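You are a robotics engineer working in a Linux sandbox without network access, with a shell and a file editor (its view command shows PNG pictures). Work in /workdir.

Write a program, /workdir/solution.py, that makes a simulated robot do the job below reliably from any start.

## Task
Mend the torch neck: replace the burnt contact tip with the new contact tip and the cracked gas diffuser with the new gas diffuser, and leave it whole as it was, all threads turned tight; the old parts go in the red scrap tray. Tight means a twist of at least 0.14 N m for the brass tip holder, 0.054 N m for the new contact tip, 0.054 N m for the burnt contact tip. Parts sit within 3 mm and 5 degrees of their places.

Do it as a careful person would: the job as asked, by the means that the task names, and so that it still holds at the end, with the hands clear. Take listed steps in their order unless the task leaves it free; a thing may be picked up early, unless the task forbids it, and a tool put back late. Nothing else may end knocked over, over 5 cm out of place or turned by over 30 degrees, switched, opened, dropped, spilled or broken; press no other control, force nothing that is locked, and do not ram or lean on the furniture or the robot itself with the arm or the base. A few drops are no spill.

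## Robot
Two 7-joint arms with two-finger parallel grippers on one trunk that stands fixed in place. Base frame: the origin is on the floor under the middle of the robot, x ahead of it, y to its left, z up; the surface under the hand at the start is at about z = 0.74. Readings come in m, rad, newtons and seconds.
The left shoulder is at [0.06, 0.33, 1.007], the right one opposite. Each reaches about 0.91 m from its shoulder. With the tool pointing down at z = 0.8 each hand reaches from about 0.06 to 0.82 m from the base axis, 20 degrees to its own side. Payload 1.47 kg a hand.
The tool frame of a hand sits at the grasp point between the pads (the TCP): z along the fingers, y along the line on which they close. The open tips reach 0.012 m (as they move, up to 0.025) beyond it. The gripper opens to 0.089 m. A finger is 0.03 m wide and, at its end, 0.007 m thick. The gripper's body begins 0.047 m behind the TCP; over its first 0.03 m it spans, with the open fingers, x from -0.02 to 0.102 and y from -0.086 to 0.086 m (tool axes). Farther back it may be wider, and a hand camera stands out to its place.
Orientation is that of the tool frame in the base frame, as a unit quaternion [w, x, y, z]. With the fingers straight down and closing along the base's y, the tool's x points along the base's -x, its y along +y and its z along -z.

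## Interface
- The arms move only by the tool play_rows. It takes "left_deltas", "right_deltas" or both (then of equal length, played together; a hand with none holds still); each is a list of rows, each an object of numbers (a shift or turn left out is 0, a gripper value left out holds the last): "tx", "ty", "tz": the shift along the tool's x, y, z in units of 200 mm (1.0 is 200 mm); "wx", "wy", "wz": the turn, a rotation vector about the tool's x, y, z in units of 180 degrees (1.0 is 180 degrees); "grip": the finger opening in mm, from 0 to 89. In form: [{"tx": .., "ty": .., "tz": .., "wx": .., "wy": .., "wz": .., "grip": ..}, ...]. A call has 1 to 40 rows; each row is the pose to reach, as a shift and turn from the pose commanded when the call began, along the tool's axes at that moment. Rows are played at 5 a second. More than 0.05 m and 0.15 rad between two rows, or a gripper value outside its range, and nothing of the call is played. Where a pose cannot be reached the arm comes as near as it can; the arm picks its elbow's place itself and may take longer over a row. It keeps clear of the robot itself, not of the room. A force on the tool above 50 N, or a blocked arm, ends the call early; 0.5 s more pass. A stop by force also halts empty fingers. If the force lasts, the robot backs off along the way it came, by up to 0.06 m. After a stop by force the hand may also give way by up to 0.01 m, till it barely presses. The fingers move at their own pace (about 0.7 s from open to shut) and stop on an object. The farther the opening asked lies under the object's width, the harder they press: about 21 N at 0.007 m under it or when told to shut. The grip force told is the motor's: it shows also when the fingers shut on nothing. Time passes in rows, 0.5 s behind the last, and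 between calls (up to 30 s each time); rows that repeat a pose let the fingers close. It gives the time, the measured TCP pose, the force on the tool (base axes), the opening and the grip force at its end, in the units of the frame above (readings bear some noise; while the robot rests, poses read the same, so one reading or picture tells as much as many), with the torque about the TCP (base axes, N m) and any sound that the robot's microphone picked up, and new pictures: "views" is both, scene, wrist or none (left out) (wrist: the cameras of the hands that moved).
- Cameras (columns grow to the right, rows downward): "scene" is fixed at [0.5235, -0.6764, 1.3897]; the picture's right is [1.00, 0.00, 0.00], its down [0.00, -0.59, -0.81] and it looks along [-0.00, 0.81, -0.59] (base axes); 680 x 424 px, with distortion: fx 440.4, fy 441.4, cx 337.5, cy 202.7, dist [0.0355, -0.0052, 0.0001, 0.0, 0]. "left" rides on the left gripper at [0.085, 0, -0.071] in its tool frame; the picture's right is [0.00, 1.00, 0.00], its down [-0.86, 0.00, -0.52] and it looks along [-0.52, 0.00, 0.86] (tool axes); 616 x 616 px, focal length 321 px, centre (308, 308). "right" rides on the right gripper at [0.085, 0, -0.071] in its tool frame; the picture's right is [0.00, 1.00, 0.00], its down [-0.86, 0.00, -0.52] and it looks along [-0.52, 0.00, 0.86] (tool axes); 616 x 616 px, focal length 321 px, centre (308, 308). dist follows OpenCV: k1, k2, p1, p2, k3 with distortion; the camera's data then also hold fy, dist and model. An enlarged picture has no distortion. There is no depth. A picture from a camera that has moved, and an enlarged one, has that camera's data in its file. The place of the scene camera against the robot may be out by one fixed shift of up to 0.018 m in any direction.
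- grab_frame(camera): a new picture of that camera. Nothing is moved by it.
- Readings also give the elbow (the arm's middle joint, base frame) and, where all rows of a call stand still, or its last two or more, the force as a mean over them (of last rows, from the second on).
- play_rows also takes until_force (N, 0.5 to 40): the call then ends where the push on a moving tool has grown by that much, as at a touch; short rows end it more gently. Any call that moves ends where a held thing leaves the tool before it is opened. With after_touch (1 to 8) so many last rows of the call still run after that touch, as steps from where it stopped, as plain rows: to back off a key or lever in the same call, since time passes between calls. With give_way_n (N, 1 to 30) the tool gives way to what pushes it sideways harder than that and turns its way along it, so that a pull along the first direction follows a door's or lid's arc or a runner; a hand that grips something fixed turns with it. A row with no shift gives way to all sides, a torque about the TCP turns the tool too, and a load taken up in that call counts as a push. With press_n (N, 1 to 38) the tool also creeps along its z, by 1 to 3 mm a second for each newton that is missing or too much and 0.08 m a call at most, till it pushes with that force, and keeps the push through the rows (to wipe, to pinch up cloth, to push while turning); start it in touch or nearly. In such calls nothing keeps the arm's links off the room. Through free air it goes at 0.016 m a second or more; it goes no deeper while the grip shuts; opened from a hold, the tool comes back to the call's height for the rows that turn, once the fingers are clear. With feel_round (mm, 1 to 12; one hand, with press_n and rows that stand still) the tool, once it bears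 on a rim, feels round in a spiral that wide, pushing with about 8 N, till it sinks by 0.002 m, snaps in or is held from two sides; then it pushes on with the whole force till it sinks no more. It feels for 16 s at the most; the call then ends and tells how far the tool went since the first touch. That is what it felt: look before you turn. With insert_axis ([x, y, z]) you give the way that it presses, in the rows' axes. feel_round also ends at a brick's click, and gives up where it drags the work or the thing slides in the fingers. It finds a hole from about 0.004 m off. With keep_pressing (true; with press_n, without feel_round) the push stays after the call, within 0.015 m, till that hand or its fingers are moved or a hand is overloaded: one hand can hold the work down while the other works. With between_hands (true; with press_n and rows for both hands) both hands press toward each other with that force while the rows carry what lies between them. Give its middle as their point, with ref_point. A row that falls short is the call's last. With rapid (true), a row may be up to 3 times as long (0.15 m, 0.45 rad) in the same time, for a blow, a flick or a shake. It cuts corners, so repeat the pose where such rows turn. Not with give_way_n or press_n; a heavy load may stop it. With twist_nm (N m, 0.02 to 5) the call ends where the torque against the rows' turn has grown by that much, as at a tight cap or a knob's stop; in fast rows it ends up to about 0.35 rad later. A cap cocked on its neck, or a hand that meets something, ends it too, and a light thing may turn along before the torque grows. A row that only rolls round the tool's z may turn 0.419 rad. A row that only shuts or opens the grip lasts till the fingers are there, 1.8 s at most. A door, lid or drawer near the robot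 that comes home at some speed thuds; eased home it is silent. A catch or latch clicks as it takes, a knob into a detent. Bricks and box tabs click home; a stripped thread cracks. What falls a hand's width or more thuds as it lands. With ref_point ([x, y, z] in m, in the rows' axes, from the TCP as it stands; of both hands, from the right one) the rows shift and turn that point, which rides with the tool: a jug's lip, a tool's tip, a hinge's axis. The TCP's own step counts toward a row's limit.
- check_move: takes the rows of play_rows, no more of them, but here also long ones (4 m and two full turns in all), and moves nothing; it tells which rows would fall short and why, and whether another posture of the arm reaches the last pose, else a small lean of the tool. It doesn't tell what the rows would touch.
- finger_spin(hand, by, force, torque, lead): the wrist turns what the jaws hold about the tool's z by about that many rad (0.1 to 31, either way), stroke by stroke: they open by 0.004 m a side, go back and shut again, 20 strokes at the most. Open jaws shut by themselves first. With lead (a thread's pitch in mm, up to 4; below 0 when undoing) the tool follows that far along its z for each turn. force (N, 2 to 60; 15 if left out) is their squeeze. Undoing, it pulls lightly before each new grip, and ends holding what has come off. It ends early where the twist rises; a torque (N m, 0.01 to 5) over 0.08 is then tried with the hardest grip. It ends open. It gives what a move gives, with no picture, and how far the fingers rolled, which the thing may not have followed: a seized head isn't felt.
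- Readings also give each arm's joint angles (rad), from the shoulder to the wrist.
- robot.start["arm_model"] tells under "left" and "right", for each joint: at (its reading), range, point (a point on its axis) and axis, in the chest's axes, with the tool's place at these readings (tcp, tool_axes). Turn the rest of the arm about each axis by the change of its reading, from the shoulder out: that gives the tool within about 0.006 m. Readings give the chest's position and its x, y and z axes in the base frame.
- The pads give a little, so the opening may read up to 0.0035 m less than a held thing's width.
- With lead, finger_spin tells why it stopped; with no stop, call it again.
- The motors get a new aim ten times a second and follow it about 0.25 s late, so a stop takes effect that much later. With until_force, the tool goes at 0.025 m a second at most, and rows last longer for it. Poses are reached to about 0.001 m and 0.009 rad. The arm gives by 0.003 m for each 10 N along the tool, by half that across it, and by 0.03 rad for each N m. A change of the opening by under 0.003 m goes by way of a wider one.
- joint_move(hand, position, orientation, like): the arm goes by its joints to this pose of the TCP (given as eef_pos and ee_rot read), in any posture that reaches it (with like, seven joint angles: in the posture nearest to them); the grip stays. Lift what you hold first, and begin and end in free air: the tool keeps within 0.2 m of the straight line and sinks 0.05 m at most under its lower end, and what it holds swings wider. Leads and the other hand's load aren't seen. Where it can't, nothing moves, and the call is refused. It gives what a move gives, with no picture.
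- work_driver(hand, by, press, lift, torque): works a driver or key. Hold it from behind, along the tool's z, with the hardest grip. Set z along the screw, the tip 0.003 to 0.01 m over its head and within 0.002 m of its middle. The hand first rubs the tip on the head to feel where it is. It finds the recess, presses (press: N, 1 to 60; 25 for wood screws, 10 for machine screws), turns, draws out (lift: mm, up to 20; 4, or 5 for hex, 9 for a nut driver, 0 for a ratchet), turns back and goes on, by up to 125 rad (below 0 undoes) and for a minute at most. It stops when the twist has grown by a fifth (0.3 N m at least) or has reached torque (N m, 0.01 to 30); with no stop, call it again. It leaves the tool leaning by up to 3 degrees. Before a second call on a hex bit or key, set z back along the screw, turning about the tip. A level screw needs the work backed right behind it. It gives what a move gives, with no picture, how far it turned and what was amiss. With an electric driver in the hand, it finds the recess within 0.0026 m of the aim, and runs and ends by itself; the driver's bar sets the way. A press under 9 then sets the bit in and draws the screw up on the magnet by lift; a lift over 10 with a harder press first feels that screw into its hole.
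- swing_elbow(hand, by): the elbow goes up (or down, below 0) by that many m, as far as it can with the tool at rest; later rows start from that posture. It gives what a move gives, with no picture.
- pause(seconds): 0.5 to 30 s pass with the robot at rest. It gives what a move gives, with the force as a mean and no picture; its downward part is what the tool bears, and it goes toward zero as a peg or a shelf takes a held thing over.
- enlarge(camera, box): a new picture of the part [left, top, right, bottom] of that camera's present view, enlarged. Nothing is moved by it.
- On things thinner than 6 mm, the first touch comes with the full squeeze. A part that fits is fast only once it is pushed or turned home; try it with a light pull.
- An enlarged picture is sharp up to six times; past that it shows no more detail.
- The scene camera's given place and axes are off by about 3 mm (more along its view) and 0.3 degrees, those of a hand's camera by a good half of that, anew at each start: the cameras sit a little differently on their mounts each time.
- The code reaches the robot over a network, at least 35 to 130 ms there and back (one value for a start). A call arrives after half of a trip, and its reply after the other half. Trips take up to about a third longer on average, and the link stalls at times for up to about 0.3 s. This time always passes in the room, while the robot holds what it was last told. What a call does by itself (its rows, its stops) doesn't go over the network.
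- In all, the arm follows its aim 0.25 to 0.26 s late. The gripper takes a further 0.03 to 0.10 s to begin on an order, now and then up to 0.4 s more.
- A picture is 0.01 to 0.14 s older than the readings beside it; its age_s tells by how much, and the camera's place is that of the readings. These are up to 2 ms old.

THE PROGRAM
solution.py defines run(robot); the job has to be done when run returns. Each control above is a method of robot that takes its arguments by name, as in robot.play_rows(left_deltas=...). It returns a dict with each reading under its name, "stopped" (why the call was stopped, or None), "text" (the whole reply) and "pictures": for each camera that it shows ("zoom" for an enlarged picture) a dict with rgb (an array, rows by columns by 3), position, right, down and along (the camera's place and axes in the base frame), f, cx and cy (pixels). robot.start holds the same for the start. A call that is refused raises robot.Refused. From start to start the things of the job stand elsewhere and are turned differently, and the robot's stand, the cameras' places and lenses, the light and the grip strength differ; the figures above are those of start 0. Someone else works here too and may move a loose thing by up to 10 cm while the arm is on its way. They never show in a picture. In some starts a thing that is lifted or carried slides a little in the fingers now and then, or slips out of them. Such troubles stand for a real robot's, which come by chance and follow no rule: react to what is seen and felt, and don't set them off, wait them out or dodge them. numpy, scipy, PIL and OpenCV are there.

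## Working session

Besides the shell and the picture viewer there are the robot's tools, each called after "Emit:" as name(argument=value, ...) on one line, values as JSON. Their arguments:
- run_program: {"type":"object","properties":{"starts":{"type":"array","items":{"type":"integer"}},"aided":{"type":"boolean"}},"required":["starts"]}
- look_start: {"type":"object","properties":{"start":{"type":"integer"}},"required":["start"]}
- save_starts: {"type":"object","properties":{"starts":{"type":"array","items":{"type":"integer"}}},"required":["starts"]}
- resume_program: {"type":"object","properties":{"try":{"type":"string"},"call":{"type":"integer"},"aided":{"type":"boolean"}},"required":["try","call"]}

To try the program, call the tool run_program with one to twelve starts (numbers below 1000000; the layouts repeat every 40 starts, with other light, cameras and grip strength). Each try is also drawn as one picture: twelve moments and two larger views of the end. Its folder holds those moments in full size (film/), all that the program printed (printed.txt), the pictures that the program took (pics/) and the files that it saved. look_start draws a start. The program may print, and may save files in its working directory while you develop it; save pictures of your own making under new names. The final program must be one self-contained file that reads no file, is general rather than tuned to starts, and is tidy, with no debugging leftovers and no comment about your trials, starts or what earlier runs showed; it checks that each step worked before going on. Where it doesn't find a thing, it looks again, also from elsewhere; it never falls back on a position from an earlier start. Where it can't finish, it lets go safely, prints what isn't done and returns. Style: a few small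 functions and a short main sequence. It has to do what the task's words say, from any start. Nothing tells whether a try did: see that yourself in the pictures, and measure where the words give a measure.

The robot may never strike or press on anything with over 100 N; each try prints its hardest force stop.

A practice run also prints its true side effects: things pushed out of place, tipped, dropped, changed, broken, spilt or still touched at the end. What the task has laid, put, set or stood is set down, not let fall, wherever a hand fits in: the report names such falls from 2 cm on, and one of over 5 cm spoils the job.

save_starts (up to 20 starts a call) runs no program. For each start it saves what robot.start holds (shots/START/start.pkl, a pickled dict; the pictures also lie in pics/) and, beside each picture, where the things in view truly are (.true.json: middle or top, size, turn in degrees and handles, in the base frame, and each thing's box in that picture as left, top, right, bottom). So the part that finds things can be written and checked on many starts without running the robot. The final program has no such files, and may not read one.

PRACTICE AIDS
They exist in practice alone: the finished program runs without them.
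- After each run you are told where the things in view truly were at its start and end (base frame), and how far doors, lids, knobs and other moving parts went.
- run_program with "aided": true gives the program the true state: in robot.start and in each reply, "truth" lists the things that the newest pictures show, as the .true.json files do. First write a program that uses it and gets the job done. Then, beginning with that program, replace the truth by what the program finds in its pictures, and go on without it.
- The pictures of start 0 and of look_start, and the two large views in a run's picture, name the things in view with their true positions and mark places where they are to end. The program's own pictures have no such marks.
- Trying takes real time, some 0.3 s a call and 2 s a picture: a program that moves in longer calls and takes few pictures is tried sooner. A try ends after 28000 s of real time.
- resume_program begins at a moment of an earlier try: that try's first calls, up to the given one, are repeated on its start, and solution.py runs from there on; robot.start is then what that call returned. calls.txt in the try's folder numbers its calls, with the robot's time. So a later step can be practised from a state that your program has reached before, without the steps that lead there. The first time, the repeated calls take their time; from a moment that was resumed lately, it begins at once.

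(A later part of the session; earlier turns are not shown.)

```bash
cd /workdir; cat src/e_job.py; cat src/z_debug.py; cat tmp/x5.py; cat tmp/ed.py
```

```text
def over_torch(bench, hand, turn=45, **options):
    """Bring a hand upright over the torch, its wrist wound by that many degrees from its stop."""
    angles = (hand.bearing(bench.torch) + hand.side * turn, 0)
    if hand is not bench.hand or apart(hand.pos, bench.torch) > 0.005 or abs(hand.angles[1]) > 3:
        bench.use(hand).travel(bench.torch, angles)
    if hand.pos[2] < TORCH_TOP + 0.04:
        hand.glide(at(hand.pos, TORCH_TOP + 0.045), step=0.015)
    hand.move(at(bench.torch, TORCH_TOP + 0.045), angles, **options)


def nozzle_miss(bench, hand, aim, radius):
    """How far from its expected place the hand's camera sees the nozzle on the torch, and the camera's axes."""
    expected = bench.nozzle.seated(bench.torch)
    view = hand.zoom(expected.middle + aim * UP, radius)
    pose, support = fit(NOZZLE_SHAPE, view, expected, shifts(*np.eye(3) * 0.012))
    show('calib', hand, bench.nozzle, view, pose, support)  # DEBUG
    if support < FAIR_MATCH:
        raise Retry('the nozzle is not where it was seen')
    return pose.middle - expected.middle, view.axes


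def calibrate(bench, hand):
    """Find the camera's mounting error, and the torch's exact place, from the nozzle seen from three sides."""
    misses, effects = [], []
    for turn in (215, 130, 45):
        over_torch(bench, hand, turn, grip=0.05)
        miss, axes = nozzle_miss(bench, hand, 0.02, 0.036)
        misses.extend(miss)
        effects.extend(np.c_[np.eye(3)[:, :2], -axes])
    errors = np.linalg.lstsq(effects, misses, rcond=None)[0]
    say(f'calibrated {hand.name} torch {bench.torch[:2] + errors[:2]} offset {errors[2:] * 1000} miss {np.abs(effects @ errors - misses).max() * 1000:.2f}')  # DEBUG
    if np.abs(effects @ errors - misses).max() > 0.001:
        raise Retry('the views of the nozzle disagree')
    bench.torch = hand.torch = bench.torch + at(errors, 0)
    hand.offset = errors[2:]


def calibrate_afar(bench, hand):
    """Find the camera's mounting error from one view of the nozzle, whose place is known."""
    toward = hand.bearing(bench.torch)
    place = at(bench.torch - 0.085 * heading(toward), TRAVEL_Z + 0.01)
    bench.use(hand).travel(place, (toward + 25 * hand.side, 0), grip=0.089)
    miss, axes = nozzle_miss(bench, hand, 0, 0.055)
    hand.offset, hand.torch = -miss @ axes, bench.torch
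    say(f'calibrated afar {hand.name} offset {hand.offset * 1000}')  # DEBUG


def survey(bench):
    """Find the torch, the tray and the new parts, and calibrate both hand cameras."""
    for _ in bench.scan():
        if bench.torch is None:
            bench.spot_torch()
        if bench.torch is not None:
            found = [part.pose or bench.spot(part) for part in (bench.new_tip, bench.new_diffuser)]
            if all(found) and bench.tray:
                break
    else:
        raise Retry('the torch, the tray and the new parts were not all found')
    near = bench.torch_hands()
    if not near:
        raise Stuck('the torch is out of reach')
    for hand in near + bench.hands:
        if hand.torch is None:
            (calibrate if hand in near else calibrate_afar)(bench, hand)
    for part in bench.nozzle, bench.old_tip, bench.old_diffuser:
        part.on_torch = True


def height_on_torch(bench, hand, part):
    """How far above its seat the part sits on the torch; None if it is not there."""
    over_torch(bench, hand, grip=0.05)
    span = 0.12 * part.shape.length + 0.006
    home = part.seated(hand.torch)
    view = hand.zoom(home.middle + 0.008 * UP, 0.4 * part.shape.length + 0.02)
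    motions = np.vstack([shifts(*np.diag([part.play, part.play, span])), turns(*np.eye(3)[:2] * 25 * part.play)])
    pose, support = fit(part.shape, view, part.seated(hand.torch, 0.8 * span), motions)
    show('on torch', hand, part, view, pose, support)  # DEBUG
    part.on_torch = support > FAINT_MATCH and has_colour(part, view, pose, hand.grey)
    say(f'   height {part.name} {(pose.middle[2] - home.middle[2]) * 1000:.1f} {part.on_torch}')  # DEBUG
    return pose.middle[2] - home.middle[2] if part.on_torch else None


def reach_round_torch(bench, hand, fingertips, opening, turn=45):
    """Lower the open fingers round the torch until their tips are at that height."""
    over_torch(bench, hand, turn, grip=opening)
    if hand.lower(fingertips + FINGERTIP, force=6):
        raise Retry('the fingers met something on the torch')
    hand.centre(hand.torch)


def spin(hand, by, **options):
    return hand.call('finger_spin', hand=hand.name, by=by, lead=np.copysign(THREAD_PITCH, by), **options)['text']


def take_off(bench, hand, part):
    """Take a part off the torch, if it is there: a tip unscrews, the others pull off."""
    height = height_on_torch(bench, hand, part)
    if height is None:
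        return
    reach_round_torch(bench, hand, part.seat + height + part.hold, part.opening)
    held = hand.to_tool(part.seated(hand.torch, height))
    if part.shape is TIP_SHAPE and height < 0.005:
        if not any('come off' in spin(hand, -31, force=force) for force in (20, 60, 60)):
            raise Retry(f'the {part.name} does not come off')
    hand.seize(part, hand.to_base(held))
    for _ in range(2):
        hand.glide(hand.pos + 0.018 * UP, step=0.003)
    hand.rise()
    hand.inspect()


def grasps(bench, part, pose, pitches):
    """Ways (cost, tcp, yaw, pitch) to pinch a resting part, by the middle of the fingertips or by an edge."""
    (middle, axis), shape, options = pose, part.shape, []
    if stands(axis):
        depth, yaws, edges = 0.4 * (shape.length - part.hold), range(0, 360, 15), [0]
        point = at(middle, bench.floor(middle) + part.hold + depth)
    else:
        depth, yaws, edges = shape.radius - 0.0015, np.degrees(np.arctan2(axis[1], axis[0])) + np.array([0, 180]), [0, 0.01, -0.01]
        point = middle + (part.waist - shape.length / 2) * axis
    for yaw, pitch, edge in product(yaws, pitches, edges):
        cos, sin, _ = np.abs(heading(pitch))
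        inward = min(depth / max(2 * sin, 1e-6), 0.015)
        pinch = np.array([np.sign(pitch) * (0.015 - inward) + edge, 0, FINGERTIP - (depth - inward * sin) / cos])
        if not (edge and pitch):
            options.append((abs(pitch) / 12 + 50 * abs(edge), point - orient(yaw, pitch).apply(pinch), yaw, pitch))
    return options


def righting_grasp(bench, part, pose):
    """The way, if there is one, to take a lying part so steeply from its top end that the wrist can stand it up."""
    ways = [way for way in grasps(bench, part, pose, [-58]) if heading(way[2]) @ pose.axis > 0]
    return bench.plan(bench.hands, ways, part)


def choose_grasp(bench, part, hands, upright):
    """The best way to take a part: fit for the torch if it can be, else so that it can be turned or moved."""
    if stands(part.pose.axis):
        way = bench.plan(hands, grasps(bench, part, part.pose, [32, -58] if upright and part.pose.axis[2] < 0 else [0]), part)
    else:
        way = upright and abs(part.pose.axis[2]) < 0.05 and righting_grasp(bench, part, part.pose)
    way = way or bench.plan(bench.hands, grasps(bench, part, part.pose, [0, 15, -15, 28, -28, -40]), part)
    if way is None:
        raise part.doubt('cannot be grasped where it is')
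    return way


def pick(bench, part, hands, upright):
    """Take a loose part from the table, looking again from above it and on the way down."""
    if part.pose is None:
        bench.find(part)
    for looks in range(5):
        hand, tcp, angles = choose_grasp(bench, part, hands, upright)
        if looks and hand is bench.hand and apart(hand.pos, tcp) < 0.012 and np.abs(hand.angles - angles).max() < 20:
            break
        bench.use(hand).travel(tcp, angles, grip=part.opening)
        bench.find(part)
    else:
        raise part.doubt('does not stay put')
    say(f'pick {part.name} {hand.name} {tcp} {np.round(angles)}')  # DEBUG
    over = part.pose.middle[2] + part.shape.rest_height(-part.pose.axis) + FINGERTIP + 0.006
    hand.travel(tcp, angles, grip=part.opening)
    hand.move(at(tcp, over + 0.009), angles, step=0.025)
    pose = bench.examine(part, part.pose.middle, [part.pose.axis], 0.005)
    if pose is None:
        raise part.doubt('is no longer where it was')
    tcp, part.pose = tcp + at(pose.middle - part.pose.middle, 0), pose
    hand.move(at(tcp, over), angles)
    if hand.lower(tcp[2] + 0.003, force=3):
        raise Retry(f'the fingers met something beside the {part.name}')
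    hand.glide(tcp, angles)
    hand.seize(part, pose)
    hand.glide(hand.pos + 0.03 * UP, step=0.01)
    hand.rise()
    hand.inspect()


def placings(bench, part, place, pitches):
    """Ways (cost, tcp, yaw, pitch) to bring the held part to rest at a place; lying, it must be easy to stand up."""
    held, options = bench.hand.held, []
    for yaw, pitch in product(range(0, 360, 15), pitches):
        pose = bench.resting(part, place, orient(yaw, pitch).apply(held.axis))
        nearby = (moved(pose, np.array([-0.01, 0, 0, 0, 0, turn])) for turn in (-0.2, 0.2))
        if stands(pose.axis) or bench.tray_margin(place) > 0 or all(righting_grasp(bench, part, near) for near in nearby):
            options.append((abs(pitch) / 12, pose.middle - orient(yaw, pitch).apply(held.middle), yaw, pitch))
    return options


def put_down(bench, places, pitches, look):
    """Set the load down at the first of the places in reach; looks from above first. Tells whether it did."""
    hand, before = bench.hand, None
    part = hand.load
    for _ in range(4):
        ways = (bench.plan([hand], placings(bench, part, place, pitches()), part) for place in places())
        way = next(filter(None, ways), None)
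        if way is None:
            return False
        _, tcp, angles = way
        if before is not None and apart(tcp, before) < 0.02:
            break
        hand.travel(tcp, angles)
        hand.inspect()
        look()
        before = tcp
    say(f'put {part.name} {hand.name} {tcp} {np.round(angles)}')  # DEBUG
    hand.travel(tcp, angles)
    hand.glide(tcp + (0.02 + 0.4 * part.shape.length) * UP, angles, step=0.025)
    if not hand.lower(tcp[2] + 0.007):
        hand.lower(tcp[2] - 0.012, force=2, step=0.001)
    say(f'   touched at {(hand.pos[2] - tcp[2]) * 1000:.1f} mm, force {hand.read("force")}')  # DEBUG
    hand.release()
    hand.glide(hand.pos + (part.shape.length - part.hold + 0.005) * UP, step=0.008)
    hand.rise()
    return True


def set_aside(bench, takers):
    """Set the load down, standing if it can be, on a free spot that one of the takers reaches."""
    hand = bench.hand

    def places():
        return [spot for spot in bench.free_spots(hand.load)
                if any(taker.reaches(at(spot, TRAVEL_Z + 0.02), DOWN) for taker in takers)]

    def pitches():
        quarters = (hand.upright_pitch() + np.array([0, 90, -90, 180]) + 180) % 360 - 180
        return [pitch for pitch in quarters if -62 < pitch < 38][:1]

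    if not put_down(bench, places, pitches, bench.look):
        raise Stuck(f'there is no room to set the {hand.load.name} down')


def fetch(bench, part):
    """Get a part upright into a hand that reaches the torch, setting it down on the way as often as it takes."""
    for _ in range(6):
        if bench.hand.load is None:
            pick(bench, part, bench.torch_hands(), upright=True)
        hand = bench.hand
        aside, _, low = np.abs(hand.held.middle - (FINGERTIP + part.hold - part.shape.length / 2) * UP)
        if hand in bench.torch_hands() and abs(hand.upright_pitch()) < 3 and aside < 0.003 and low < 0.004:
            hand.travel(bench.torch, (hand.bearing(bench.torch) + hand.side * 45, 0))
            if hand.inspect():
                return hand
        set_aside(bench, bench.torch_hands())
    raise Retry(f'the {part.name} does not sit well in the fingers')


def tray_places(bench, part):
    """Places in the tray, starting from one end of it for the tip and from the other for the diffuser."""
    along = bench.tray.axis * np.sign(bench.tray.axis[1]) * (1 if part is bench.old_tip else -1)
    places = [bench.tray.middle + a * along + b * np.cross(UP, along) for a in (0.022, 0, -0.022) for b in (0, 0.012, -0.012)]
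    others = [other.pose.middle for other in bench.parts if other.pose and other is not part]
    return [place for place in places if all(apart(place, other) > 0.028 for other in others)]


def scrap(bench, part):
    """Take an old part off the torch and see it into the tray."""
    if part.on_torch:
        take_off(bench, min(bench.torch_hands(), key=lambda hand: apart(hand.shoulder, bench.tray.middle)), part)
    for _ in range(4):
        if bench.hand.load is None:
            bench.find(part)
            bench.find_tray()
            if bench.tray_margin(part.pose.middle) > 0.005:
                return
            pick(bench, part, [min(bench.hands, key=lambda hand: apart(hand.shoulder, bench.tray.middle))], upright=False)
        if not put_down(bench, lambda: tray_places(bench, part), lambda: (0, 15, -15, 30, -30), bench.find_tray):
            set_aside(bench, [hand for hand in bench.hands if hand is not bench.hand])
    raise Retry(f'the {part.name} is not in the tray')


def remove_nozzle(bench):
    """Pull the nozzle off and stand it aside."""
    if bench.nozzle.on_torch:
        take_off(bench, bench.torch_hands()[0], bench.nozzle)
    if bench.hand.load:
        set_aside(bench, bench.torch_hands())
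    bench.find(bench.nozzle)


def tighten(hand, by, torque, force):
    """Screw in until the torque has been reached twice."""
    reached = 0
    for _ in range(5):
        reached += 'rose to the torque' in spin(hand, by, torque=torque, force=force)
        if reached == 2:
            return
    raise Retry('the thread does not come tight')


def tighten_holder(bench):
    hand = bench.torch_hands()[0]
    flats = 120 - hand.side * hand.bearing(bench.torch) % 60
    reach_round_torch(bench, hand, HEXAGON + 0.0015, 0.032, turn=flats)
    tighten(hand, 3, torque=0.21, force=30)


def insert(bench, part, entry, depth):
    """Fetch a part and bring its foot down the torch's axis past the level entry, by depth at least."""
    hand = fetch(bench, part)
    angles = (hand.angles[0], hand.upright_pitch())
    home = part.seated(hand.torch).middle - orient(*angles).apply(hand.held.middle)
    start = home + (entry - part.seat) * UP
    hand.move(at(start, hand.pos[2]), angles)
    hand.lower(start[2] + 0.005)
    hand.centre(start)
    hand.lower(home[2] - 0.001, force=3, step=0.0015)
    say(f'   insert {part.name}: in by {(start - hand.pos) * 1000} force {hand.read("force")}')  # DEBUG
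    if hand.pos[2] > start[2] - depth:
        hand.play([(hand.pos, hand.rot)] * 2, press_n=8, feel_round=3)
        say(f'   felt round: in by {(start - hand.pos) * 1000} force {hand.read("force")}')  # DEBUG
    if hand.pos[2] > start[2] - depth:
        hand.rise()
        set_aside(bench, bench.torch_hands())
        raise Retry(f'the {part.name} did not go in')
    part.on_torch = True
    return hand


def is_home(bench, part):
    height = height_on_torch(bench, bench.torch_hands()[0], part) if part.on_torch else None
    return height is not None and abs(height) < 0.0018


def fit_diffuser(bench):
    part = bench.new_diffuser
    if part.on_torch:
        take_off(bench, bench.torch_hands()[0], part)
    insert(bench, part, HOLDER_TOP, 0.012).release()
    if not is_home(bench, part):
        raise Retry(f'the {part.name} is not home')


def fit_tip(bench):
    part = bench.new_tip
    if part.on_torch:
        take_off(bench, bench.torch_hands()[0], part)
    hand = insert(bench, part, HOLDER_TOP, 0.001)
    hand.load = None
    tighten(hand, 31, torque=0.08, force=20)
    if not is_home(bench, part):
        raise Retry(f'the {part.name} is not home')


def fit_nozzle(bench):
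    """Slide the nozzle on, then push it home by its rim with the fingertips."""
    part, hand = bench.nozzle, bench.torch_hands()[0]
    if not part.on_torch or height_on_torch(bench, hand, part) is None:
        hand = insert(bench, part, TORCH_TOP, 0.06)
        hand.release()
    over_torch(bench, hand)
    hand.grip(0.012)
    hand.centre(hand.torch)
    hand.lower(TORCH_TOP + FINGERTIP - 0.012, force=30, step=0.002)
    say(f'   pushed to {(hand.pos[2] - TORCH_TOP - FINGERTIP) * 1000:.1f} force {hand.read("force")}')  # DEBUG
    if not is_home(bench, part):
        raise Retry(f'the {part.name} is not home')


def attempt(bench, step, *parts):
    """Do a step, and do it again when something goes amiss."""
    for _ in range(8):
        try:
            return step(bench, *parts)
        except Retry as trouble:
            last = trouble
            say(f'RETRY {step.__name__}: {trouble}')  # DEBUG
    raise Stuck(last)


def withdraw(bench):
    """Set down what is held, and take both hands clear."""
    if bench.hand.load:
        set_aside(bench, bench.hands)
    for hand in bench.by_turn(bench.hands):
        bench.park(hand)


def run(robot):
    bench = Bench(robot)
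    start(robot, bench)  # DEBUG
    steps = [('finding the things', survey), ('taking the nozzle off', remove_nozzle),
             ('scrapping the cracked diffuser', scrap, bench.old_diffuser), ('tightening the holder', tighten_holder),
             ('scrapping the burnt tip', scrap, bench.old_tip), ('checking the tray', scrap, bench.old_diffuser),
             ('fitting the new diffuser', fit_diffuser),
             ('fitting the new tip', fit_tip), ('putting the nozzle back', fit_nozzle)]
    try:
        while steps:
            say(f'== {steps[0][0]}')  # DEBUG
            attempt(bench, *steps[0][1:])
            steps.pop(0)
    except Stuck as trouble:
        say(f'STUCK {trouble}')  # DEBUG
        print(f'Stopped, as {trouble}. Not done: {", ".join(step[0] for step in steps)}.')
    try:
        attempt(bench, withdraw)
    except Stuck as trouble:
        print(f'The hands are not clear, as {trouble}.')
    finish(bench)  # DEBUG
import pickle
np.set_printoptions(precision=4, suppress=True, linewidth=200)
_dbg = dict(n=0, t=0, log=None, ims=[], truth={}, events=[], pic=None)
def say(text):
    if _dbg['log'] is None: _dbg['log'] = open('log.txt', 'w')
    _dbg['log'].write(f"[{_dbg['t']:6.1f}] {text}\n"); _dbg['log'].flush()
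    if text.startswith(('RETRY', 'STUCK', 'SLID')): _dbg['events'].append(f"{_dbg['t']:.0f} {text}")
def start(robot, bench):
    _dbg['bench'] = bench
def trace(hand, control, arguments, reply):
    _dbg['t'] = reply.get('t', _dbg['t']); _dbg['n'] += 1
    if control in ('grab_frame', 'enlarge'):
        _dbg['truth'] = {t['name']: t for t in reply.get('truth') or []}
        _dbg['pic'] = list(reply['pictures'].values())[0]
        return
    extra = [l for l in reply['text'].split('\n') if l and not l.startswith(('left_', 'right_', 'chest', 't:', 'right joints', 'left joints'))]
    rows = arguments.get(hand.name + '_deltas')
    opts = {k: v for k, v in arguments.items() if not k.endswith('deltas') and k not in ('hand', 'seconds')}
    if rows and 'grip' in rows[-1]: opts['grip'] = rows[-1]['grip']
    say(f"      .{_dbg['n']} {hand.name[0]} {control[:6]} {len(rows or [])} {opts or ''} p{hand.pos} a{hand.angles.round(1)} w{hand.width*1000:.1f}/{hand.read('gripper_force')} F{hand.read('force')} Tz{hand.read('torque')[2]} j{hand.read('joint angles').round(1)} {'!! ' + str(extra) if (extra and control != 'pause') or reply['stopped'] or 'heard' in reply['text'] else ''}")
def show(tag, hand, part, view, pose, support, unmoved=None):
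    im = np.clip(view.rgb[:, :, ::-1] * 1.4, 0, 255).astype(np.uint8).copy()
    for p in view.pixel(part.shape.edges(pose, view.pos)[0]):
        if np.all(np.abs(p) < 3000): cv2.circle(im, (int(p[0] * 16), int(p[1] * 16)), 22, (0, 255, 0), -1, cv2.LINE_AA, 4)
    im = cv2.resize(im, (220, 220), interpolation=cv2.INTER_AREA)
    cv2.putText(im, f"{_dbg['t']:.0f} {tag[:7]} {part.name[:9]} {support:.2f}", (2, 14), 0, 0.42, (0, 255, 255), 1)
    _dbg['ims'].append(im)
    ims = _dbg['ims'] + [np.zeros_like(im)] * (-len(_dbg['ims']) % 8)
    cv2.imwrite('fits.jpg', np.vstack([np.hstack(ims[i:i + 8]) for i in range(0, len(ims), 8)]))
    local = hand.to_tool(pose)
    true = _dbg['truth'].get('copper nozzle' if part.name == 'nozzle' else part.name)
    if tag == 'inspect':
        where = f'same={unmoved} tool {(local.middle * 1000).round(1)} ax {local.axis.round(3)} exp {(hand.held.middle * 1000).round(1)}'
        if true: where += f" TRUE {(hand.rot.inv().apply(np.array(true['centre']) - hand.pos) * 1000).round(1)} tilt {true['tilt']}"
        if not unmoved or support < CLEAR_MATCH: say(f'SLID s={support:.2f} {part.name} by {((local.middle - hand.held.middle) * 1000).round(1)} {np.degrees(local.axis[0] - hand.held.axis[0]):.1f} deg')
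    else:
        where = f'{pose.middle} ax {pose.axis.round(2)}' + (f" TRUE {true['centre']} tilt {true['tilt']}" if true else '')
    say(f"   see#{_dbg['n']} {tag} {part.name} {hand.name[0]} s={support:.2f} {where}")
    meta = dict(tag=tag, n=_dbg['n'], part=part.name, offset=hand.offset, pos=hand.pos, quat=hand.rot.as_quat(), held=tuple(hand.held) if hand.held else None, pose=tuple(pose), true=true, grey=hand.grey, support=support,
                cam={k: v for k, v in _dbg['pic'].items() if k != 'rgb'})
    _dbg.setdefault('meta', []).append(meta)
    pickle.dump(_dbg['meta'], open('meta.pkl', 'wb'))
def finish(bench):
    print('t', _dbg['t'], 'calls', _dbg['n'])
    for e in _dbg['events'][:12]: print(e[:110])
import random
_drop = dict(left=None, done=set(), rng=None)
_call, _seize = Hand.call, Hand.seize
def call(self, control, **a):
    rows = a.get(self.name + '_deltas')
    if rows and self.load and _drop['left'] is not None and 'grip' not in rows[-1] and 'press_n' not in a:
        if _drop['left'] < len(rows):
            for r in rows[_drop['left']:]: r['grip'] = round(self.width * 1000 + 6, 1)
            _drop['left'] = None
            _call(self, control, **a)
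            say(f'DROPPED {self.load.name} near {self.pos}')
            return _call(self, control, **{self.name + '_deltas': [dict(grip=0)] * 3})
        _drop['left'] -= len(rows)
    return _call(self, control, **a)
def seize(self, part, pose):
    on = part.on_torch
    _seize(self, part, pose)
    _drop['rng'] = _drop['rng'] or random.Random(int(self.robot.start['right_eef_pos'][0] * 1e4) + SEED)
    _drop['left'] = None
    if (part.name, on) not in _drop['done'] and (on or 'new' in part.name or 'noz' in part.name):
        _drop['done'].add((part.name, on))
        _drop['left'] = _drop['rng'].randint(12, 30) if on else _drop['rng'].randint(4, 26)
Hand.call, Hand.seize = call, seize
def finish(bench):
    print('t', _dbg['t'], ' | '.join(e.split(' ')[0] + ' ' + e[-30:] for e in _dbg['events'] if 'slipped' not in e and 'SLID' not in e)[:420])
SEED = 1
def sub(path, old, new):
    s=open(path).read(); assert s.count(old)==1,(path,old,s.count(old)); open(path,'w').write(s.replace(old,new))
def between(path, a, b, new):
    s=open(path).read(); i=s.index(a); j=s.index(b,i) if b else len(s); open(path,'w').write(s[:i]+new+s[j:])
A,B,C,D,E,Z=[f'/workdir/src/{p}.py' for p in('a_base','b_vision','c_hand','d_bench','e_job','z_debug')]
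```

```bash
cd /workdir; ls runs | tail -20; grep -n -v "^\[ *[0-9.]*\]       \." runs/025_start4/log.txt | cut -c1-220 | sed -n 20,90p
```

```text
023_start39
023_start7
024_start0
024_start1
024_start13
024_start14
024_start2
024_start3
024_start39
024_start4
025_start0
025_start1
025_start13
025_start14
025_start2
025_start3
025_start39
025_start4
026_start21
026_start4
55:[  70.0] RETRY remove_nozzle: the nozzle slipped out of the fingers
56:[  70.0]    see#47 examine nozzle r s=0.69 [ 0.5032 -0.0763  0.7804] ax [0. 0. 1.] TRUE [0.503, -0.076, 0.78] tilt 0
57:[  70.0]    colour nozzle 0.73 0.50 0.36
58:[  70.0] == scrapping the cracked diffuser
62:[  76.1]    see#51 on torch cracked gas diffuser r s=0.52 [ 0.595  -0.0998  0.8833] ax [-0. -0.  1.] TRUE [0.595, -0.1, 0.883] tilt 0
63:[  76.1]    colour cracked gas diffuser 0.39 0.34 0.32
64:[  76.1]    height cracked gas diffuser 0.2 True
84:[  99.9]    see#71 inspect cracked gas diffuser r s=0.81 same=True tool [-1.  -0.  20.2] ax [ 0.008 -0.    -1.   ] exp [-0.8  0.  20. ] TRUE [-0.2  0.3 20.3] tilt 0
86:[ 102.8] DROPPED cracked gas diffuser near [ 0.5947 -0.3241  0.9982]
89:[ 105.3] RETRY scrap: the cracked gas diffuser slipped out of the fingers
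90:[ 105.3]    tray [ 596. -305.] [ 89. 118.] 2
91:[ 105.3]    see#76 examine cracked gas diffuser r s=0.21 [ 0.5401 -0.3074  0.75  ] ax [ 1. -0.  0.] TRUE [0.605, -0.268, 0.753] tilt 0
92:[ 105.3]    see#77 examine cracked gas diffuser r s=0.74 [ 0.6057 -0.268   0.7531] ax [0. 0. 1.] TRUE [0.605, -0.268, 0.753] tilt 0
93:[ 105.3]    colour cracked gas diffuser 0.42 0.35 0.32
94:[ 105.3]    tray [ 595. -305.] [ 89. 118.] 2
95:[ 105.3] == tightening the holder
104:[ 138.5] == scrapping the burnt tip
108:[ 143.6]    see#90 on torch burnt contact tip r s=0.73 [ 0.595  -0.1     0.9034] ax [-0. -0.  1.] TRUE [0.595, -0.1, 0.904] tilt 0
109:[ 143.6]    colour burnt contact tip 0.25 0.18 0.17
110:[ 143.6]    height burnt contact tip -0.6 True
121:[ 272.4] DROPPED burnt contact tip near [ 0.5948 -0.0995  0.9691]
124:[ 274.9] RETRY scrap: the burnt contact tip slipped out of the fingers
127:[ 277.6]    see#105 on torch burnt contact tip r s=0.75 [ 0.5951 -0.1     0.9086] ax [-0.  0.  1.] TRUE [0.595, -0.1, 0.909] tilt 0
128:[ 277.6]    colour burnt contact tip 0.25 0.18 0.16
129:[ 277.6]    height burnt contact tip 4.6 True
136:[ 478.8] RETRY scrap: the burnt contact tip does not come off
140:[ 482.9]    see#115 on torch burnt contact tip r s=0.76 [ 0.5951 -0.1     0.9117] ax [-0.  0.  1.] TRUE [0.595, -0.1, 0.911] tilt 0
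141:[ 482.9]    colour burnt contact tip 0.25 0.18 0.17
142:[ 482.9]    height burnt contact tip 7.6 True
153:[ 496.7]    see#126 inspect burnt contact tip r s=0.71 same=True tool [-0.1  0.2 19.6] ax [ 0.015 -0.    -1.   ] exp [-0.3  0.  20. ] TRUE [-0.5  0.4 20.4] tilt 0
156:[ 501.1]    see#129 inspect burnt contact tip r s=0.71 same=True tool [-0.4 -0.3 19.6] ax [ 0.014 -0.003 -1.   ] exp [-0.3  0.  20. ] TRUE [-0.   0.1 20.6] tilt 0
157:[ 501.1]    tray [ 595. -306.] [ 89. 118.] 2
160:[ 504.6]    see#133 inspect burnt contact tip r s=0.71 same=True tool [-0.6 -0.6 19.4] ax [ 0.014  0.    -1.   ] exp [-0.3  0.  20. ] TRUE [-0.8  0.  19.6] tilt 0
161:[ 504.6]    tray [ 595. -306.] [ 88. 118.] 2
162:[ 504.6] put burnt contact tip right [ 0.5825 -0.2838  0.7806] [-150.    0.]
167:[ 512.7]    touched at 0.0 mm, force [0.7 0.8 1.6]
172:[ 518.4]    tray [ 595. -306.] [ 88. 118.] 2
173:[ 518.4]    see#144 examine burnt contact tip r s=0.64 [ 0.5814 -0.2845  0.7605] ax [-0. -0.  1.] TRUE [0.582, -0.284, 0.76] tilt 0
174:[ 518.4]    colour burnt contact tip 0.34 0.21 0.19
175:[ 518.4]    tray [ 595. -306.] [ 88. 118.] 2
176:[ 518.4] == checking the tray
177:[ 518.4]    tray [ 595. -306.] [ 88. 118.] 2
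178:[ 518.4]    see#147 examine cracked gas diffuser r s=0.66 [ 0.6054 -0.2683  0.7531] ax [0. 0. 1.] TRUE [0.606, -0.268, 0.753] tilt 0
179:[ 518.4]    colour cracked gas diffuser 0.34 0.28 0.26
180:[ 518.4]    tray [ 595. -306.] [ 88. 118.] 2
181:[ 518.4] == fitting the new diffuser
184:[ 523.5]    tray [ 575. -296.] [ 50. 104.] 0
185:[ 523.5]    see#152 examine new gas diffuser r s=0.83 [0.4956 0.042  0.7491] ax [0. 0. 1.] TRUE [0.496, 0.042, 0.749] tilt 0
186:[ 523.5]    colour new gas diffuser 1.08 1.04 0.99
187:[ 523.5] pick new gas diffuser right [0.4956 0.042  0.769 ] [-150.    0.]
190:[ 527.6]    see#155 examine new gas diffuser r s=0.80 [0.4951 0.0424 0.7493] ax [0. 0. 1.] TRUE [0.496, 0.042, 0.749] tilt 0
191:[ 527.6]    colour new gas diffuser 0.88 0.85 0.82
199:[ 537.1] SLID s=0.59 new gas diffuser by [ 0.4 -0.4 -0.6] 0.3 deg
200:[ 537.1]    see#163 inspect new gas diffuser r s=0.59 same=True tool [ 1.4 -0.4 19.8] ax [ 0.003 -0.    -1.   ] exp [ 1.  -0.  20.4] TRUE [ 1.7  0.2 20.5] tilt 0
202:[ 541.8] DROPPED new gas diffuser near [ 0.5931 -0.1006  1.    ]
205:[ 544.5] RETRY fit_diffuser: the new gas diffuser slipped out of the fingers
208:[ 547.0]    see#169 on torch new gas diffuser r s=0.23 [ 0.5949 -0.0995  0.8891] ax [ 0. -0.  1.] TRUE [0.544, -0.027, 0.749] tilt 0
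209:[ 547.0]    height new gas diffuser 5.9 False
210:[ 547.0]    tray [ 595. -304.] [ 88. 120.] 2
211:[ 547.0]    see#171 examine new gas diffuser r s=0.79 [ 0.5445 -0.0272  0.7491] ax [0. 0. 1.] TRUE [0.544, -0.027, 0.749] tilt 0
212:[ 547.0]    colour new gas diffuser 1.18 1.13 1.06
216:[ 552.5]    see#176 examine new gas diffuser r s=0.81 [ 0.5443 -0.0275  0.7491] ax [0. 0. 1.] TRUE [0.544, -0.027, 0.749] tilt 0
217:[ 552.5]    colour new gas diffuser 1.18 1.13 1.07
218:[ 552.5] pick new gas diffuser right [ 0.5443 -0.0275  0.769 ] [-90.   0.]
221:[ 556.7]    see#179 examine new gas diffuser r s=0.72 [ 0.5439 -0.0274  0.7493] ax [0. 0. 1.] TRUE [0.544, -0.027, 0.749] tilt 0
222:[ 556.7]    colour new gas diffuser 0.78 0.77 0.74
230:[ 566.0]    see#187 inspect new gas diffuser r s=0.67 same=True tool [-0.  -0.4 18.8] ax [ 0.005  0.003 -1.   ] exp [ 0.1  0.  19.2] TRUE [ 0.1  0.2 19.5] tilt 0
233:[ 570.0]    see#190 inspect new gas diffuser r s=0.75 same=True tool [-0.  -0.  18.9] ax [ 0.006 -0.    -1.   ] exp [ 0.1  0.  19.2] TRUE [-0.4  0.  18.9] tilt 0
242:[ 581.6]    insert new gas diffuser: in by [-0.1273 -0.1367 -1.5062] force [-0.5  0.3 -0.2]
245:[ 590.8]    felt round: in by [ 0.8727  0.4633 16.9938] force [ 0.9 -0.4 -0.9]
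250:[ 595.6]    see#205 on torch new gas diffuser r s=0.66 [ 0.5947 -0.1     0.886 ] ax [-0. -0.  1.] TRUE [0.595, -0.1, 0.886] tilt 0
```

```bash
cd /workdir; sed -n 96,135p runs/025_start4/log.txt | cut -c1-520; grep -n "finger" runs/025_start13/log.txt runs/025_start39/log.txt | cut -c1-60,200-620
```

```text
[ 108.4]       .79 r play_r 6  p[ 0.5954 -0.0995  1.0001] a[-60.1   0.4] w0.0/22.4 F[0.1 0.1 0.7] Tz0.0 j[ 1.   0.5 -0.8  1.4  0.3  1.4 -1.9] 
[ 109.2]       .80 r play_r 1 {'grip': 32.0} p[ 0.5944 -0.0986  0.9648] a[-60.   -0.4] w31.9/0.0 F[ 0.6 -0.4  1.2] Tz-0.02 j[ 1.   0.5 -0.8  1.5  0.4  1.3 -1.9] 
[ 112.8]       .81 r play_r 15 {'until_force': 6} p[ 0.5934 -0.0994  0.8897] a[-60.   -0.4] w31.9/0.2 F[-0.6  0.2  1. ] Tz-0.05 j[ 1.   0.6 -0.7  1.7  0.4  1.1 -2. ] 
[ 113.9]       .82 r pause 0  p[ 0.5935 -0.0994  0.8901] a[-60.   -0.4] w31.9/0.1 F[-0.3 -0.9  0.2] Tz-0.03 j[ 1.   0.6 -0.7  1.7  0.4  1.1 -1.9] 
[ 114.7]       .83 r play_r 1  p[ 0.5945 -0.0996  0.8901] a[-60.   -0.4] w31.9/0.1 F[-0.3 -0.3  0.2] Tz0.02 j[ 1.   0.6 -0.7  1.7  0.4  1.1 -2. ] 
[ 115.8]       .84 r pause 0  p[ 0.5945 -0.0996  0.8902] a[-60.   -0.4] w31.9/0.1 F[0.3 0.2 0.4] Tz0.01 j[ 1.   0.6 -0.7  1.7  0.4  1.1 -2. ] 
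[ 126.9]       .85 r finger 0 {'by': 3, 'lead': np.float64(1.25), 'torque': 0.21, 'force': 30} p[ 0.595  -0.0992  0.89  ] a[-70.8  -0.4] w26.9/0.0 F[ 1.   0.1 -0.8] Tz0.0 j[ 1.   0.6 -0.7  1.7  0.4  1.1 -1.8] !! ['fingers rolled: 0.035', 'strokes: 2', 'stopped: the twist at the wrist rose to the torque asked for']
[ 138.5]       .86 r finger 0 {'by': 3, 'lead': np.float64(1.25), 'torque': 0.21, 'force': 30} p[ 0.595  -0.0991  0.8899] a[-74.8  -0.4] w26.4/0.1 F[ 0.2 -0.7  0.5] Tz0.01 j[ 1.   0.6 -0.7  1.7  0.4  1.1 -1.7] !! ['fingers rolled: 0.035', 'strokes: 2', 'stopped: the twist at the wrist rose to the torque asked for']
[ 138.5] == scrapping the burnt tip
[ 140.3]       .87 r play_r 6  p[ 0.5944 -0.0991  0.965 ] a[-74.8  -0.4] w26.6/0.0 F[-0.8  0.2 -0.1] Tz-0.01 j[ 1.   0.5 -0.7  1.5  0.3  1.3 -1.6] 
[ 142.5]       .88 r play_r 8 {'grip': 50.0} p[ 0.5952 -0.1     0.9654] a[-21.6  -0. ] w49.7/0.0 F[ 0.8 -0.3 -0.3] Tz0.01 j[ 0.9  0.4 -0.6  1.5  0.3  1.2 -2.5] 
[ 143.6]       .89 r pause 0  p[ 0.5954 -0.1     0.9653] a[-21.7  -0. ] w49.7/0.1 F[ 1.  -0.4 -0.1] Tz0.0 j[ 0.9  0.4 -0.6  1.5  0.3  1.2 -2.5] 
[ 143.6]    see#90 on torch burnt contact tip r s=0.73 [ 0.595  -0.1     0.9034] ax [-0. -0.  1.] TRUE [0.595, -0.1, 0.904] tilt 0
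[ 143.6]    colour burnt contact tip 0.25 0.18 0.17
[ 143.6]    height burnt contact tip -0.6 True
[ 144.7]       .91 r play_r 1 {'grip': np.float64(26.1)} p[ 0.5942 -0.0993  0.9646] a[-21.7  -0. ] w25.7/0.1 F[-0.1 -1.1  0. ] Tz0.02 j[ 0.9  0.4 -0.6  1.5  0.3  1.2 -2.5] 
[ 147.1]       .92 r play_r 9 {'until_force': 6} p[ 0.5945 -0.0989  0.9224] a[-21.7  -0. ] w25.7/0.0 F[-0.9  0.5 -0.2] Tz0.01 j[ 0.9  0.5 -0.6  1.6  0.3  1.1 -2.5] 
[ 148.2]       .93 r pause 0  p[ 0.5946 -0.0988  0.9227] a[-21.7  -0. ] w25.7/0.1 F[-0.2 -0.5  0.9] Tz0.0 j[ 0.9  0.5 -0.6  1.6  0.3  1.1 -2.5] 
[ 149.0]       .94 r play_r 1  p[ 0.5944 -0.1     0.9227] a[-21.7  -0. ] w25.7/0.0 F[-0.7 -1.3  0.3] Tz0.01 j[ 0.9  0.5 -0.6  1.6  0.3  1.1 -2.5] 
[ 150.1]       .95 r pause 0  p[ 0.5944 -0.0999  0.9227] a[-21.7  -0. ] w25.7/0.0 F[0.4 0.  1.1] Tz0.01 j[ 0.9  0.5 -0.6  1.6  0.3  1.1 -2.5] 
[ 221.4]       .96 r finger 0 {'by': -31, 'lead': np.float64(-1.25), 'force': 20} p[ 0.5952 -0.1     0.9264] a[-11.8   0.5] w18.7/0.0 F[-0.3 -0.1 -0.7] Tz0.03 j[ 0.2  0.4  0.3  1.6 -0.1  1.1 -2.4] !! ['fingers rolled: -15.882', 'strokes: 6']
[ 267.5]       .97 r finger 0 {'by': -31, 'lead': np.float64(-1.25), 'force': 60} p[ 0.5942 -0.0998  0.9325] a[8.1 0.2] w12.0/28.0 F[-0.7  0.  -0.2] Tz-0.03 j[ 0.   0.4  0.5  1.6 -0.2  1.1 -2.7] !! ['fingers rolled: -9.774', 'strokes: 4', 'stopped: it has come off its thread and is still held']
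[ 268.3]       .98 r play_r 1 {'grip': 0} p[ 0.5942 -0.0998  0.9324] a[8.1 0.2] w12.0/27.9 F[ 0.   0.2 -0.6] Tz0.04 j[ 0.   0.4  0.5  1.6 -0.2  1.1 -2.7] 
[ 270.4]       .99 r play_r 7  p[ 0.5949 -0.0998  0.9508] a[8.1 0.3] w12.0/27.7 F[ 0.7  0.1 -0.3] Tz0.02 j[ 0.   0.4  0.5  1.6 -0.2  1.2 -2.7] 
[ 272.4]       .100 r play_r 7 {'grip': 18.0} p[ 0.5948 -0.0995  0.9691] a[8.1 0.2] w17.5/0.0 F[-1.1  0.3  0.7] Tz-0.03 j[ 0.   0.4  0.5  1.5 -0.2  1.2 -2.7] 
[ 272.4] DROPPED burnt contact tip near [ 0.5948 -0.0995  0.9691]
[ 273.8]       .101 r play_r 3 {'grip': 0} p[ 0.5948 -0.0996  0.9689] a[8.1 0.2] w0.0/22.5 F[0.3 0.5 0.5] Tz0.0 j[ 0.   0.4  0.5  1.5 -0.2  1.2 -2.7] 
[ 274.9]       .102 r pause 0  p[ 0.5948 -0.0996  0.9689] a[8.1 0.2] w0.0/22.3 F[ 0.5 -0.3  1.1] Tz0.0 j[ 0.   0.4  0.5  1.5 -0.2  1.2 -2.7] 
[ 274.9] RETRY scrap: the burnt contact tip slipped out of the fingers
[ 276.5]       .103 r play_r 5 {'grip': 50.0} p[ 0.5947 -0.0994  0.965 ] a[-21.8   0.2] w49.6/0.1 F[0.1 0.9 0.4] Tz-0.01 j[ 0.1  0.4  0.4  1.5 -0.2  1.2 -2.2] 
[ 277.6]       .104 r pause 0  p[ 0.5947 -0.0997  0.9645] a[-21.7   0.2] w49.6/0.0 F[-0.7 -0.4  0.1] Tz0.03 j[ 0.1  0.4  0.4  1.5 -0.2  1.2 -2.2] 
[ 277.6]    see#105 on torch burnt contact tip r s=0.75 [ 0.5951 -0.1     0.9086] ax [-0.  0.  1.] TRUE [0.595, -0.1, 0.909] tilt 0
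[ 277.6]    colour burnt contact tip 0.25 0.18 0.16
[ 277.6]    height burnt contact tip 4.6 True
[ 278.6]       .106 r play_r 1 {'grip': np.float64(26.1)} p[ 0.5947 -0.0997  0.9655] a[-21.7  -0.3] w25.6/0.0 F[ 0.4  0.  -0.2] Tz0.01 j[ 0.1  0.4  0.4  1.5 -0.2  1.2 -2.2] 
[ 280.8]       .107 r play_r 8 {'until_force': 6} p[ 0.5946 -0.1     0.928 ] a[-21.7  -0.3] w25.6/0.0 F[-0.1 -0.8  0.5] Tz-0.03 j[ 0.1  0.4  0.4  1.6 -0.2  1.1 -2.2] 
[ 281.9]       .108 r pause 0  p[ 0.5946 -0.0998  0.9283] a[-21.7  -0.3] w25.6/0.0 F[-0.8 -0.1  0.3] Tz-0.01 j[ 0.1  0.4  0.4  1.6 -0.2  1.1 -2.2] 
[ 353.6]       .109 r finger 0 {'by': -31, 'lead': np.float64(-1.25), 'force': 20} p[ 0.5952 -0.0996  0.9313] a[7.3 0.4] w18.6/0.0 F[-0.1  0.3  0.3] Tz0.0 j[-0.1  0.5  0.6  1.6 -0.3  1.1 -2.7] !! ['fingers rolled: -16.232', 'strokes: 6']
[ 415.9]       .110 r finger 0 {'by': -31, 'lead': np.float64(-1.25), 'force': 60} p[ 0.5953 -0.0997  0.9338] a[27.2  0.6] w18.6/0.1 F[ 0.5 -0.8  0.4] Tz0.03 j[-0.1  0.5  0.6  1.6 -0.3  1.2 -3. ] !! ['fingers rolled: -12.915', 'strokes: 5']
[ 478.8]       .111 r finger 0 {'by': -31, 'lead': np.float64(-1.25), 'force': 60} p[ 0.5951 -0.0998  0.937 ] a[27.7  0.1] w18.6/0.0 F[ 1.   0.2 -0.6] Tz0.0 j[-0.1  0.5  0.6  1.6 -0.3  1.2 -3. ] !! ['fingers rolled: -12.566', 'strokes: 5']
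runs/025_start13/log.txt:56:[  67.0] RETRY remove_nozzle: th
runs/025_start13/log.txt:92:[ 104.7] RETRY scrap: the cracke
runs/025_start13/log.txt:144:[ 161.8]       .120 r finger 0  j[ 1.   0.4 -0.7  1.9  0.3  1.  -1.7] !! ['fingers rolled: 0.035', 'strokes: 2', 'stopped: the twist at the wrist rose to the torque asked for']
runs/025_start13/log.txt:145:[ 172.7]       .121 r finger 0 .02 j[ 1.   0.4 -0.7  1.9  0.3  1.  -1.6] !! ['fingers rolled: 0.035', 'strokes: 2', 'stopped: the twist at the wrist rose to the torque asked for']
runs/025_start13/log.txt:160:[ 255.8]       .133 r finger 0   0.2  1.8 -0.1  1.  -2.5] !! ['fingers rolled: -15.882', 'strokes: 6']
runs/025_start13/log.txt:161:[ 301.3]       .134 r finger 0   0.4  1.8 -0.1  1.1 -2.6] !! ['fingers rolled: -9.599', 'strokes: 4', 'stopped: it has come off its thread and is still held']
runs/025_start13/log.txt:177:[ 317.3] RETRY scrap: the burnt
runs/025_start13/log.txt:215:[ 346.0] RETRY fit_diffuser: th
runs/025_start13/log.txt:300:[ 433.0] RETRY fit_tip: the new
runs/025_start13/log.txt:313:[ 508.6]       .258 l finger 0 -0.3  1.2  0.2  1.3  2.8] !! ['fingers rolled: -17.802', 'strokes: 6']
runs/025_start13/log.txt:314:[ 571.7]       .259 l finger 0 .7 -0.3  1.2  0.2  1.3  2.8] !! ['fingers rolled: -12.566', 'strokes: 5']
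runs/025_start13/log.txt:315:[ 633.9]       .260 l finger 0 .7 -0.3  1.2  0.2  1.3  2.8] !! ['fingers rolled: -12.566', 'strokes: 5']
runs/025_start13/log.txt:327:[ 679.2]       .269 l finger 0 7  0.1  1.2 -0.1  1.3  0.5] !! ['fingers rolled: -5.48', 'strokes: 4', 'stopped: it turns too hard, or the strokes slip, at about 0.11 N m']
runs/025_start13/log.txt:328:[ 730.5]       .270 l finger 0 0.7 -0.3  1.2  0.2  1.3  2.8] !! ['fingers rolled: -11.868', 'strokes: 5', 'stopped: it has come off its thread and is still held']
runs/025_start13/log.txt:339:[ 744.9] RETRY fit_tip: the new
runs/025_start13/log.txt:454:[ 935.2]       .381 r finger 0 z-0.01 j[ 0.4  0.3  0.1  1.8 -0.   1.   2.5] !! ['fingers rolled: 20.595', 'strokes: 7']
runs/025_start13/log.txt:455:[ 967.4]       .382 r finger 0 z-0.01 j[ 0.2  0.3  0.3  1.8 -0.1  1.  -0.1] !! ['fingers rolled: 4.259', 'strokes: 4', 'stopped: the twist at the wrist rose to the torque asked for']
runs/025_start13/log.txt:456:[ 977.8]       .383 r finger 0 z-0.01 j[ 0.2  0.3  0.3  1.8 -0.1  1.   0.1] !! ['fingers rolled: 0.035', 'strokes: 2', 'stopped: the twist at the wrist rose to the torque asked for']
runs/025_start13/log.txt:487:[1006.2] RETRY fit_nozzle: the 
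runs/025_start13/log.txt:521:[1041.0] RETRY fit_nozzle: the 
runs/025_start39/log.txt:59:[  66.8] RETRY remove_nozzle: th
runs/025_start39/log.txt:82:[  94.7] RETRY scrap: the cracke
runs/025_start39/log.txt:136:[ 162.2]       .114 r finger 0 04 j[ 1.   0.4 -0.6  1.8  0.3  1.  -1.6] !! ['fingers rolled: 0.035', 'strokes: 2', 'stopped: the twist at the wrist rose to the torque asked for']
runs/025_start39/log.txt:137:[ 173.6]       .115 r finger 0 .02 j[ 1.   0.4 -0.6  1.8  0.3  1.  -1.5] !! ['fingers rolled: 0.035', 'strokes: 2', 'stopped: the twist at the wrist rose to the torque asked for']
runs/025_start39/log.txt:152:[ 257.2]       .127 r finger 0 1.7 -0.1  1.1 -2.6] !! ['fingers rolled: -16.057', 'strokes: 6']
runs/025_start39/log.txt:153:[ 303.2]       .128 r finger 0   0.5  1.7 -0.2  1.1 -2.7] !! ['fingers rolled: -9.599', 'strokes: 4', 'stopped: it has come off its thread and is still held']
runs/025_start39/log.txt:164:[ 314.4] RETRY scrap: the burnt
runs/025_start39/log.txt:238:[ 378.9] RETRY fit_diffuser: th
runs/025_start39/log.txt:277:[ 421.5] RETRY fit_diffuser: th
runs/025_start39/log.txt:364:[ 518.2] RETRY fit_tip: the new
runs/025_start39/log.txt:383:[ 608.8]       .321 l finger 0 .6 -0.3  1.4  0.2  1.2  2.9] !! ['fingers rolled: -17.994', 'strokes: 7']
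runs/025_start39/log.txt:384:[ 672.3]       .322 l finger 0 -0.2  1.4  0.1  1.2  2.8] !! ['fingers rolled: -12.392', 'strokes: 5']
runs/025_start39/log.txt:385:[ 734.6]       .323 l finger 0  -0.2  1.4  0.1  1.2  2.8] !! ['fingers rolled: -12.566', 'strokes: 5']
runs/025_start39/log.txt:397:[ 823.2]       .332 l finger 0 -0.2  1.4  0.1  1.2  2.8] !! ['fingers rolled: -17.82', 'strokes: 7']
runs/025_start39/log.txt:398:[ 885.6]       .333 l finger 0 .5 -0.2  1.4  0.1  1.2  2.8] !! ['fingers rolled: -12.566', 'strokes: 5']
runs/025_start39/log.txt:399:[ 948.6]       .334 l finger 0 .5 -0.2  1.4  0.1  1.2  2.8] !! ['fingers rolled: -12.566', 'strokes: 5']
runs/025_start39/log.txt:411:[1037.2]       .343 l finger 0 .5 -0.2  1.4  0.1  1.2  2.8] !! ['fingers rolled: -17.82', 'strokes: 7']
runs/025_start39/log.txt:412:[1081.2]       .344 l finger 0  -0.2  1.4  0.1  1.2  2.8] !! ['fingers rolled: -7.33', 'strokes: 5', 'stopped: it has come off its thread and is still held']
runs/025_start39/log.txt:423:[1095.6] RETRY fit_tip: the new
runs/025_start39/log.txt:432:[1124.1]       .360 l finger 0 5 -0.3  1.4  0.2  1.2  2.8] !! ['fingers rolled: -6.301', 'strokes: 3', 'stopped: it has come off its thread and is still held']
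runs/025_start39/log.txt:451:[1221.4]       .377 l finger 0 0.01 j[ 0.1  0.6  0.7  1.5 -0.4  1.2 -2.8] !! ['fingers rolled: 19.548', 'strokes: 7']
runs/025_start39/log.txt:452:[1252.8]       .378 l finger 0 2 j[ 0.3  0.6  0.5  1.5 -0.3  1.2 -1.6] !! ['fingers rolled: 5.428', 'strokes: 4', 'stopped: the twist at the wrist rose to the torque asked for']
runs/025_start39/log.txt:453:[1263.6]       .379 l finger 0 3 j[ 0.3  0.6  0.5  1.4 -0.3  1.2 -1.6] !! ['fingers rolled: 0.035', 'strokes: 2', 'stopped: the twist at the wrist rose to the torque asked for']
runs/025_start39/log.txt:499:[1315.5] RETRY fit_nozzle: the 
```

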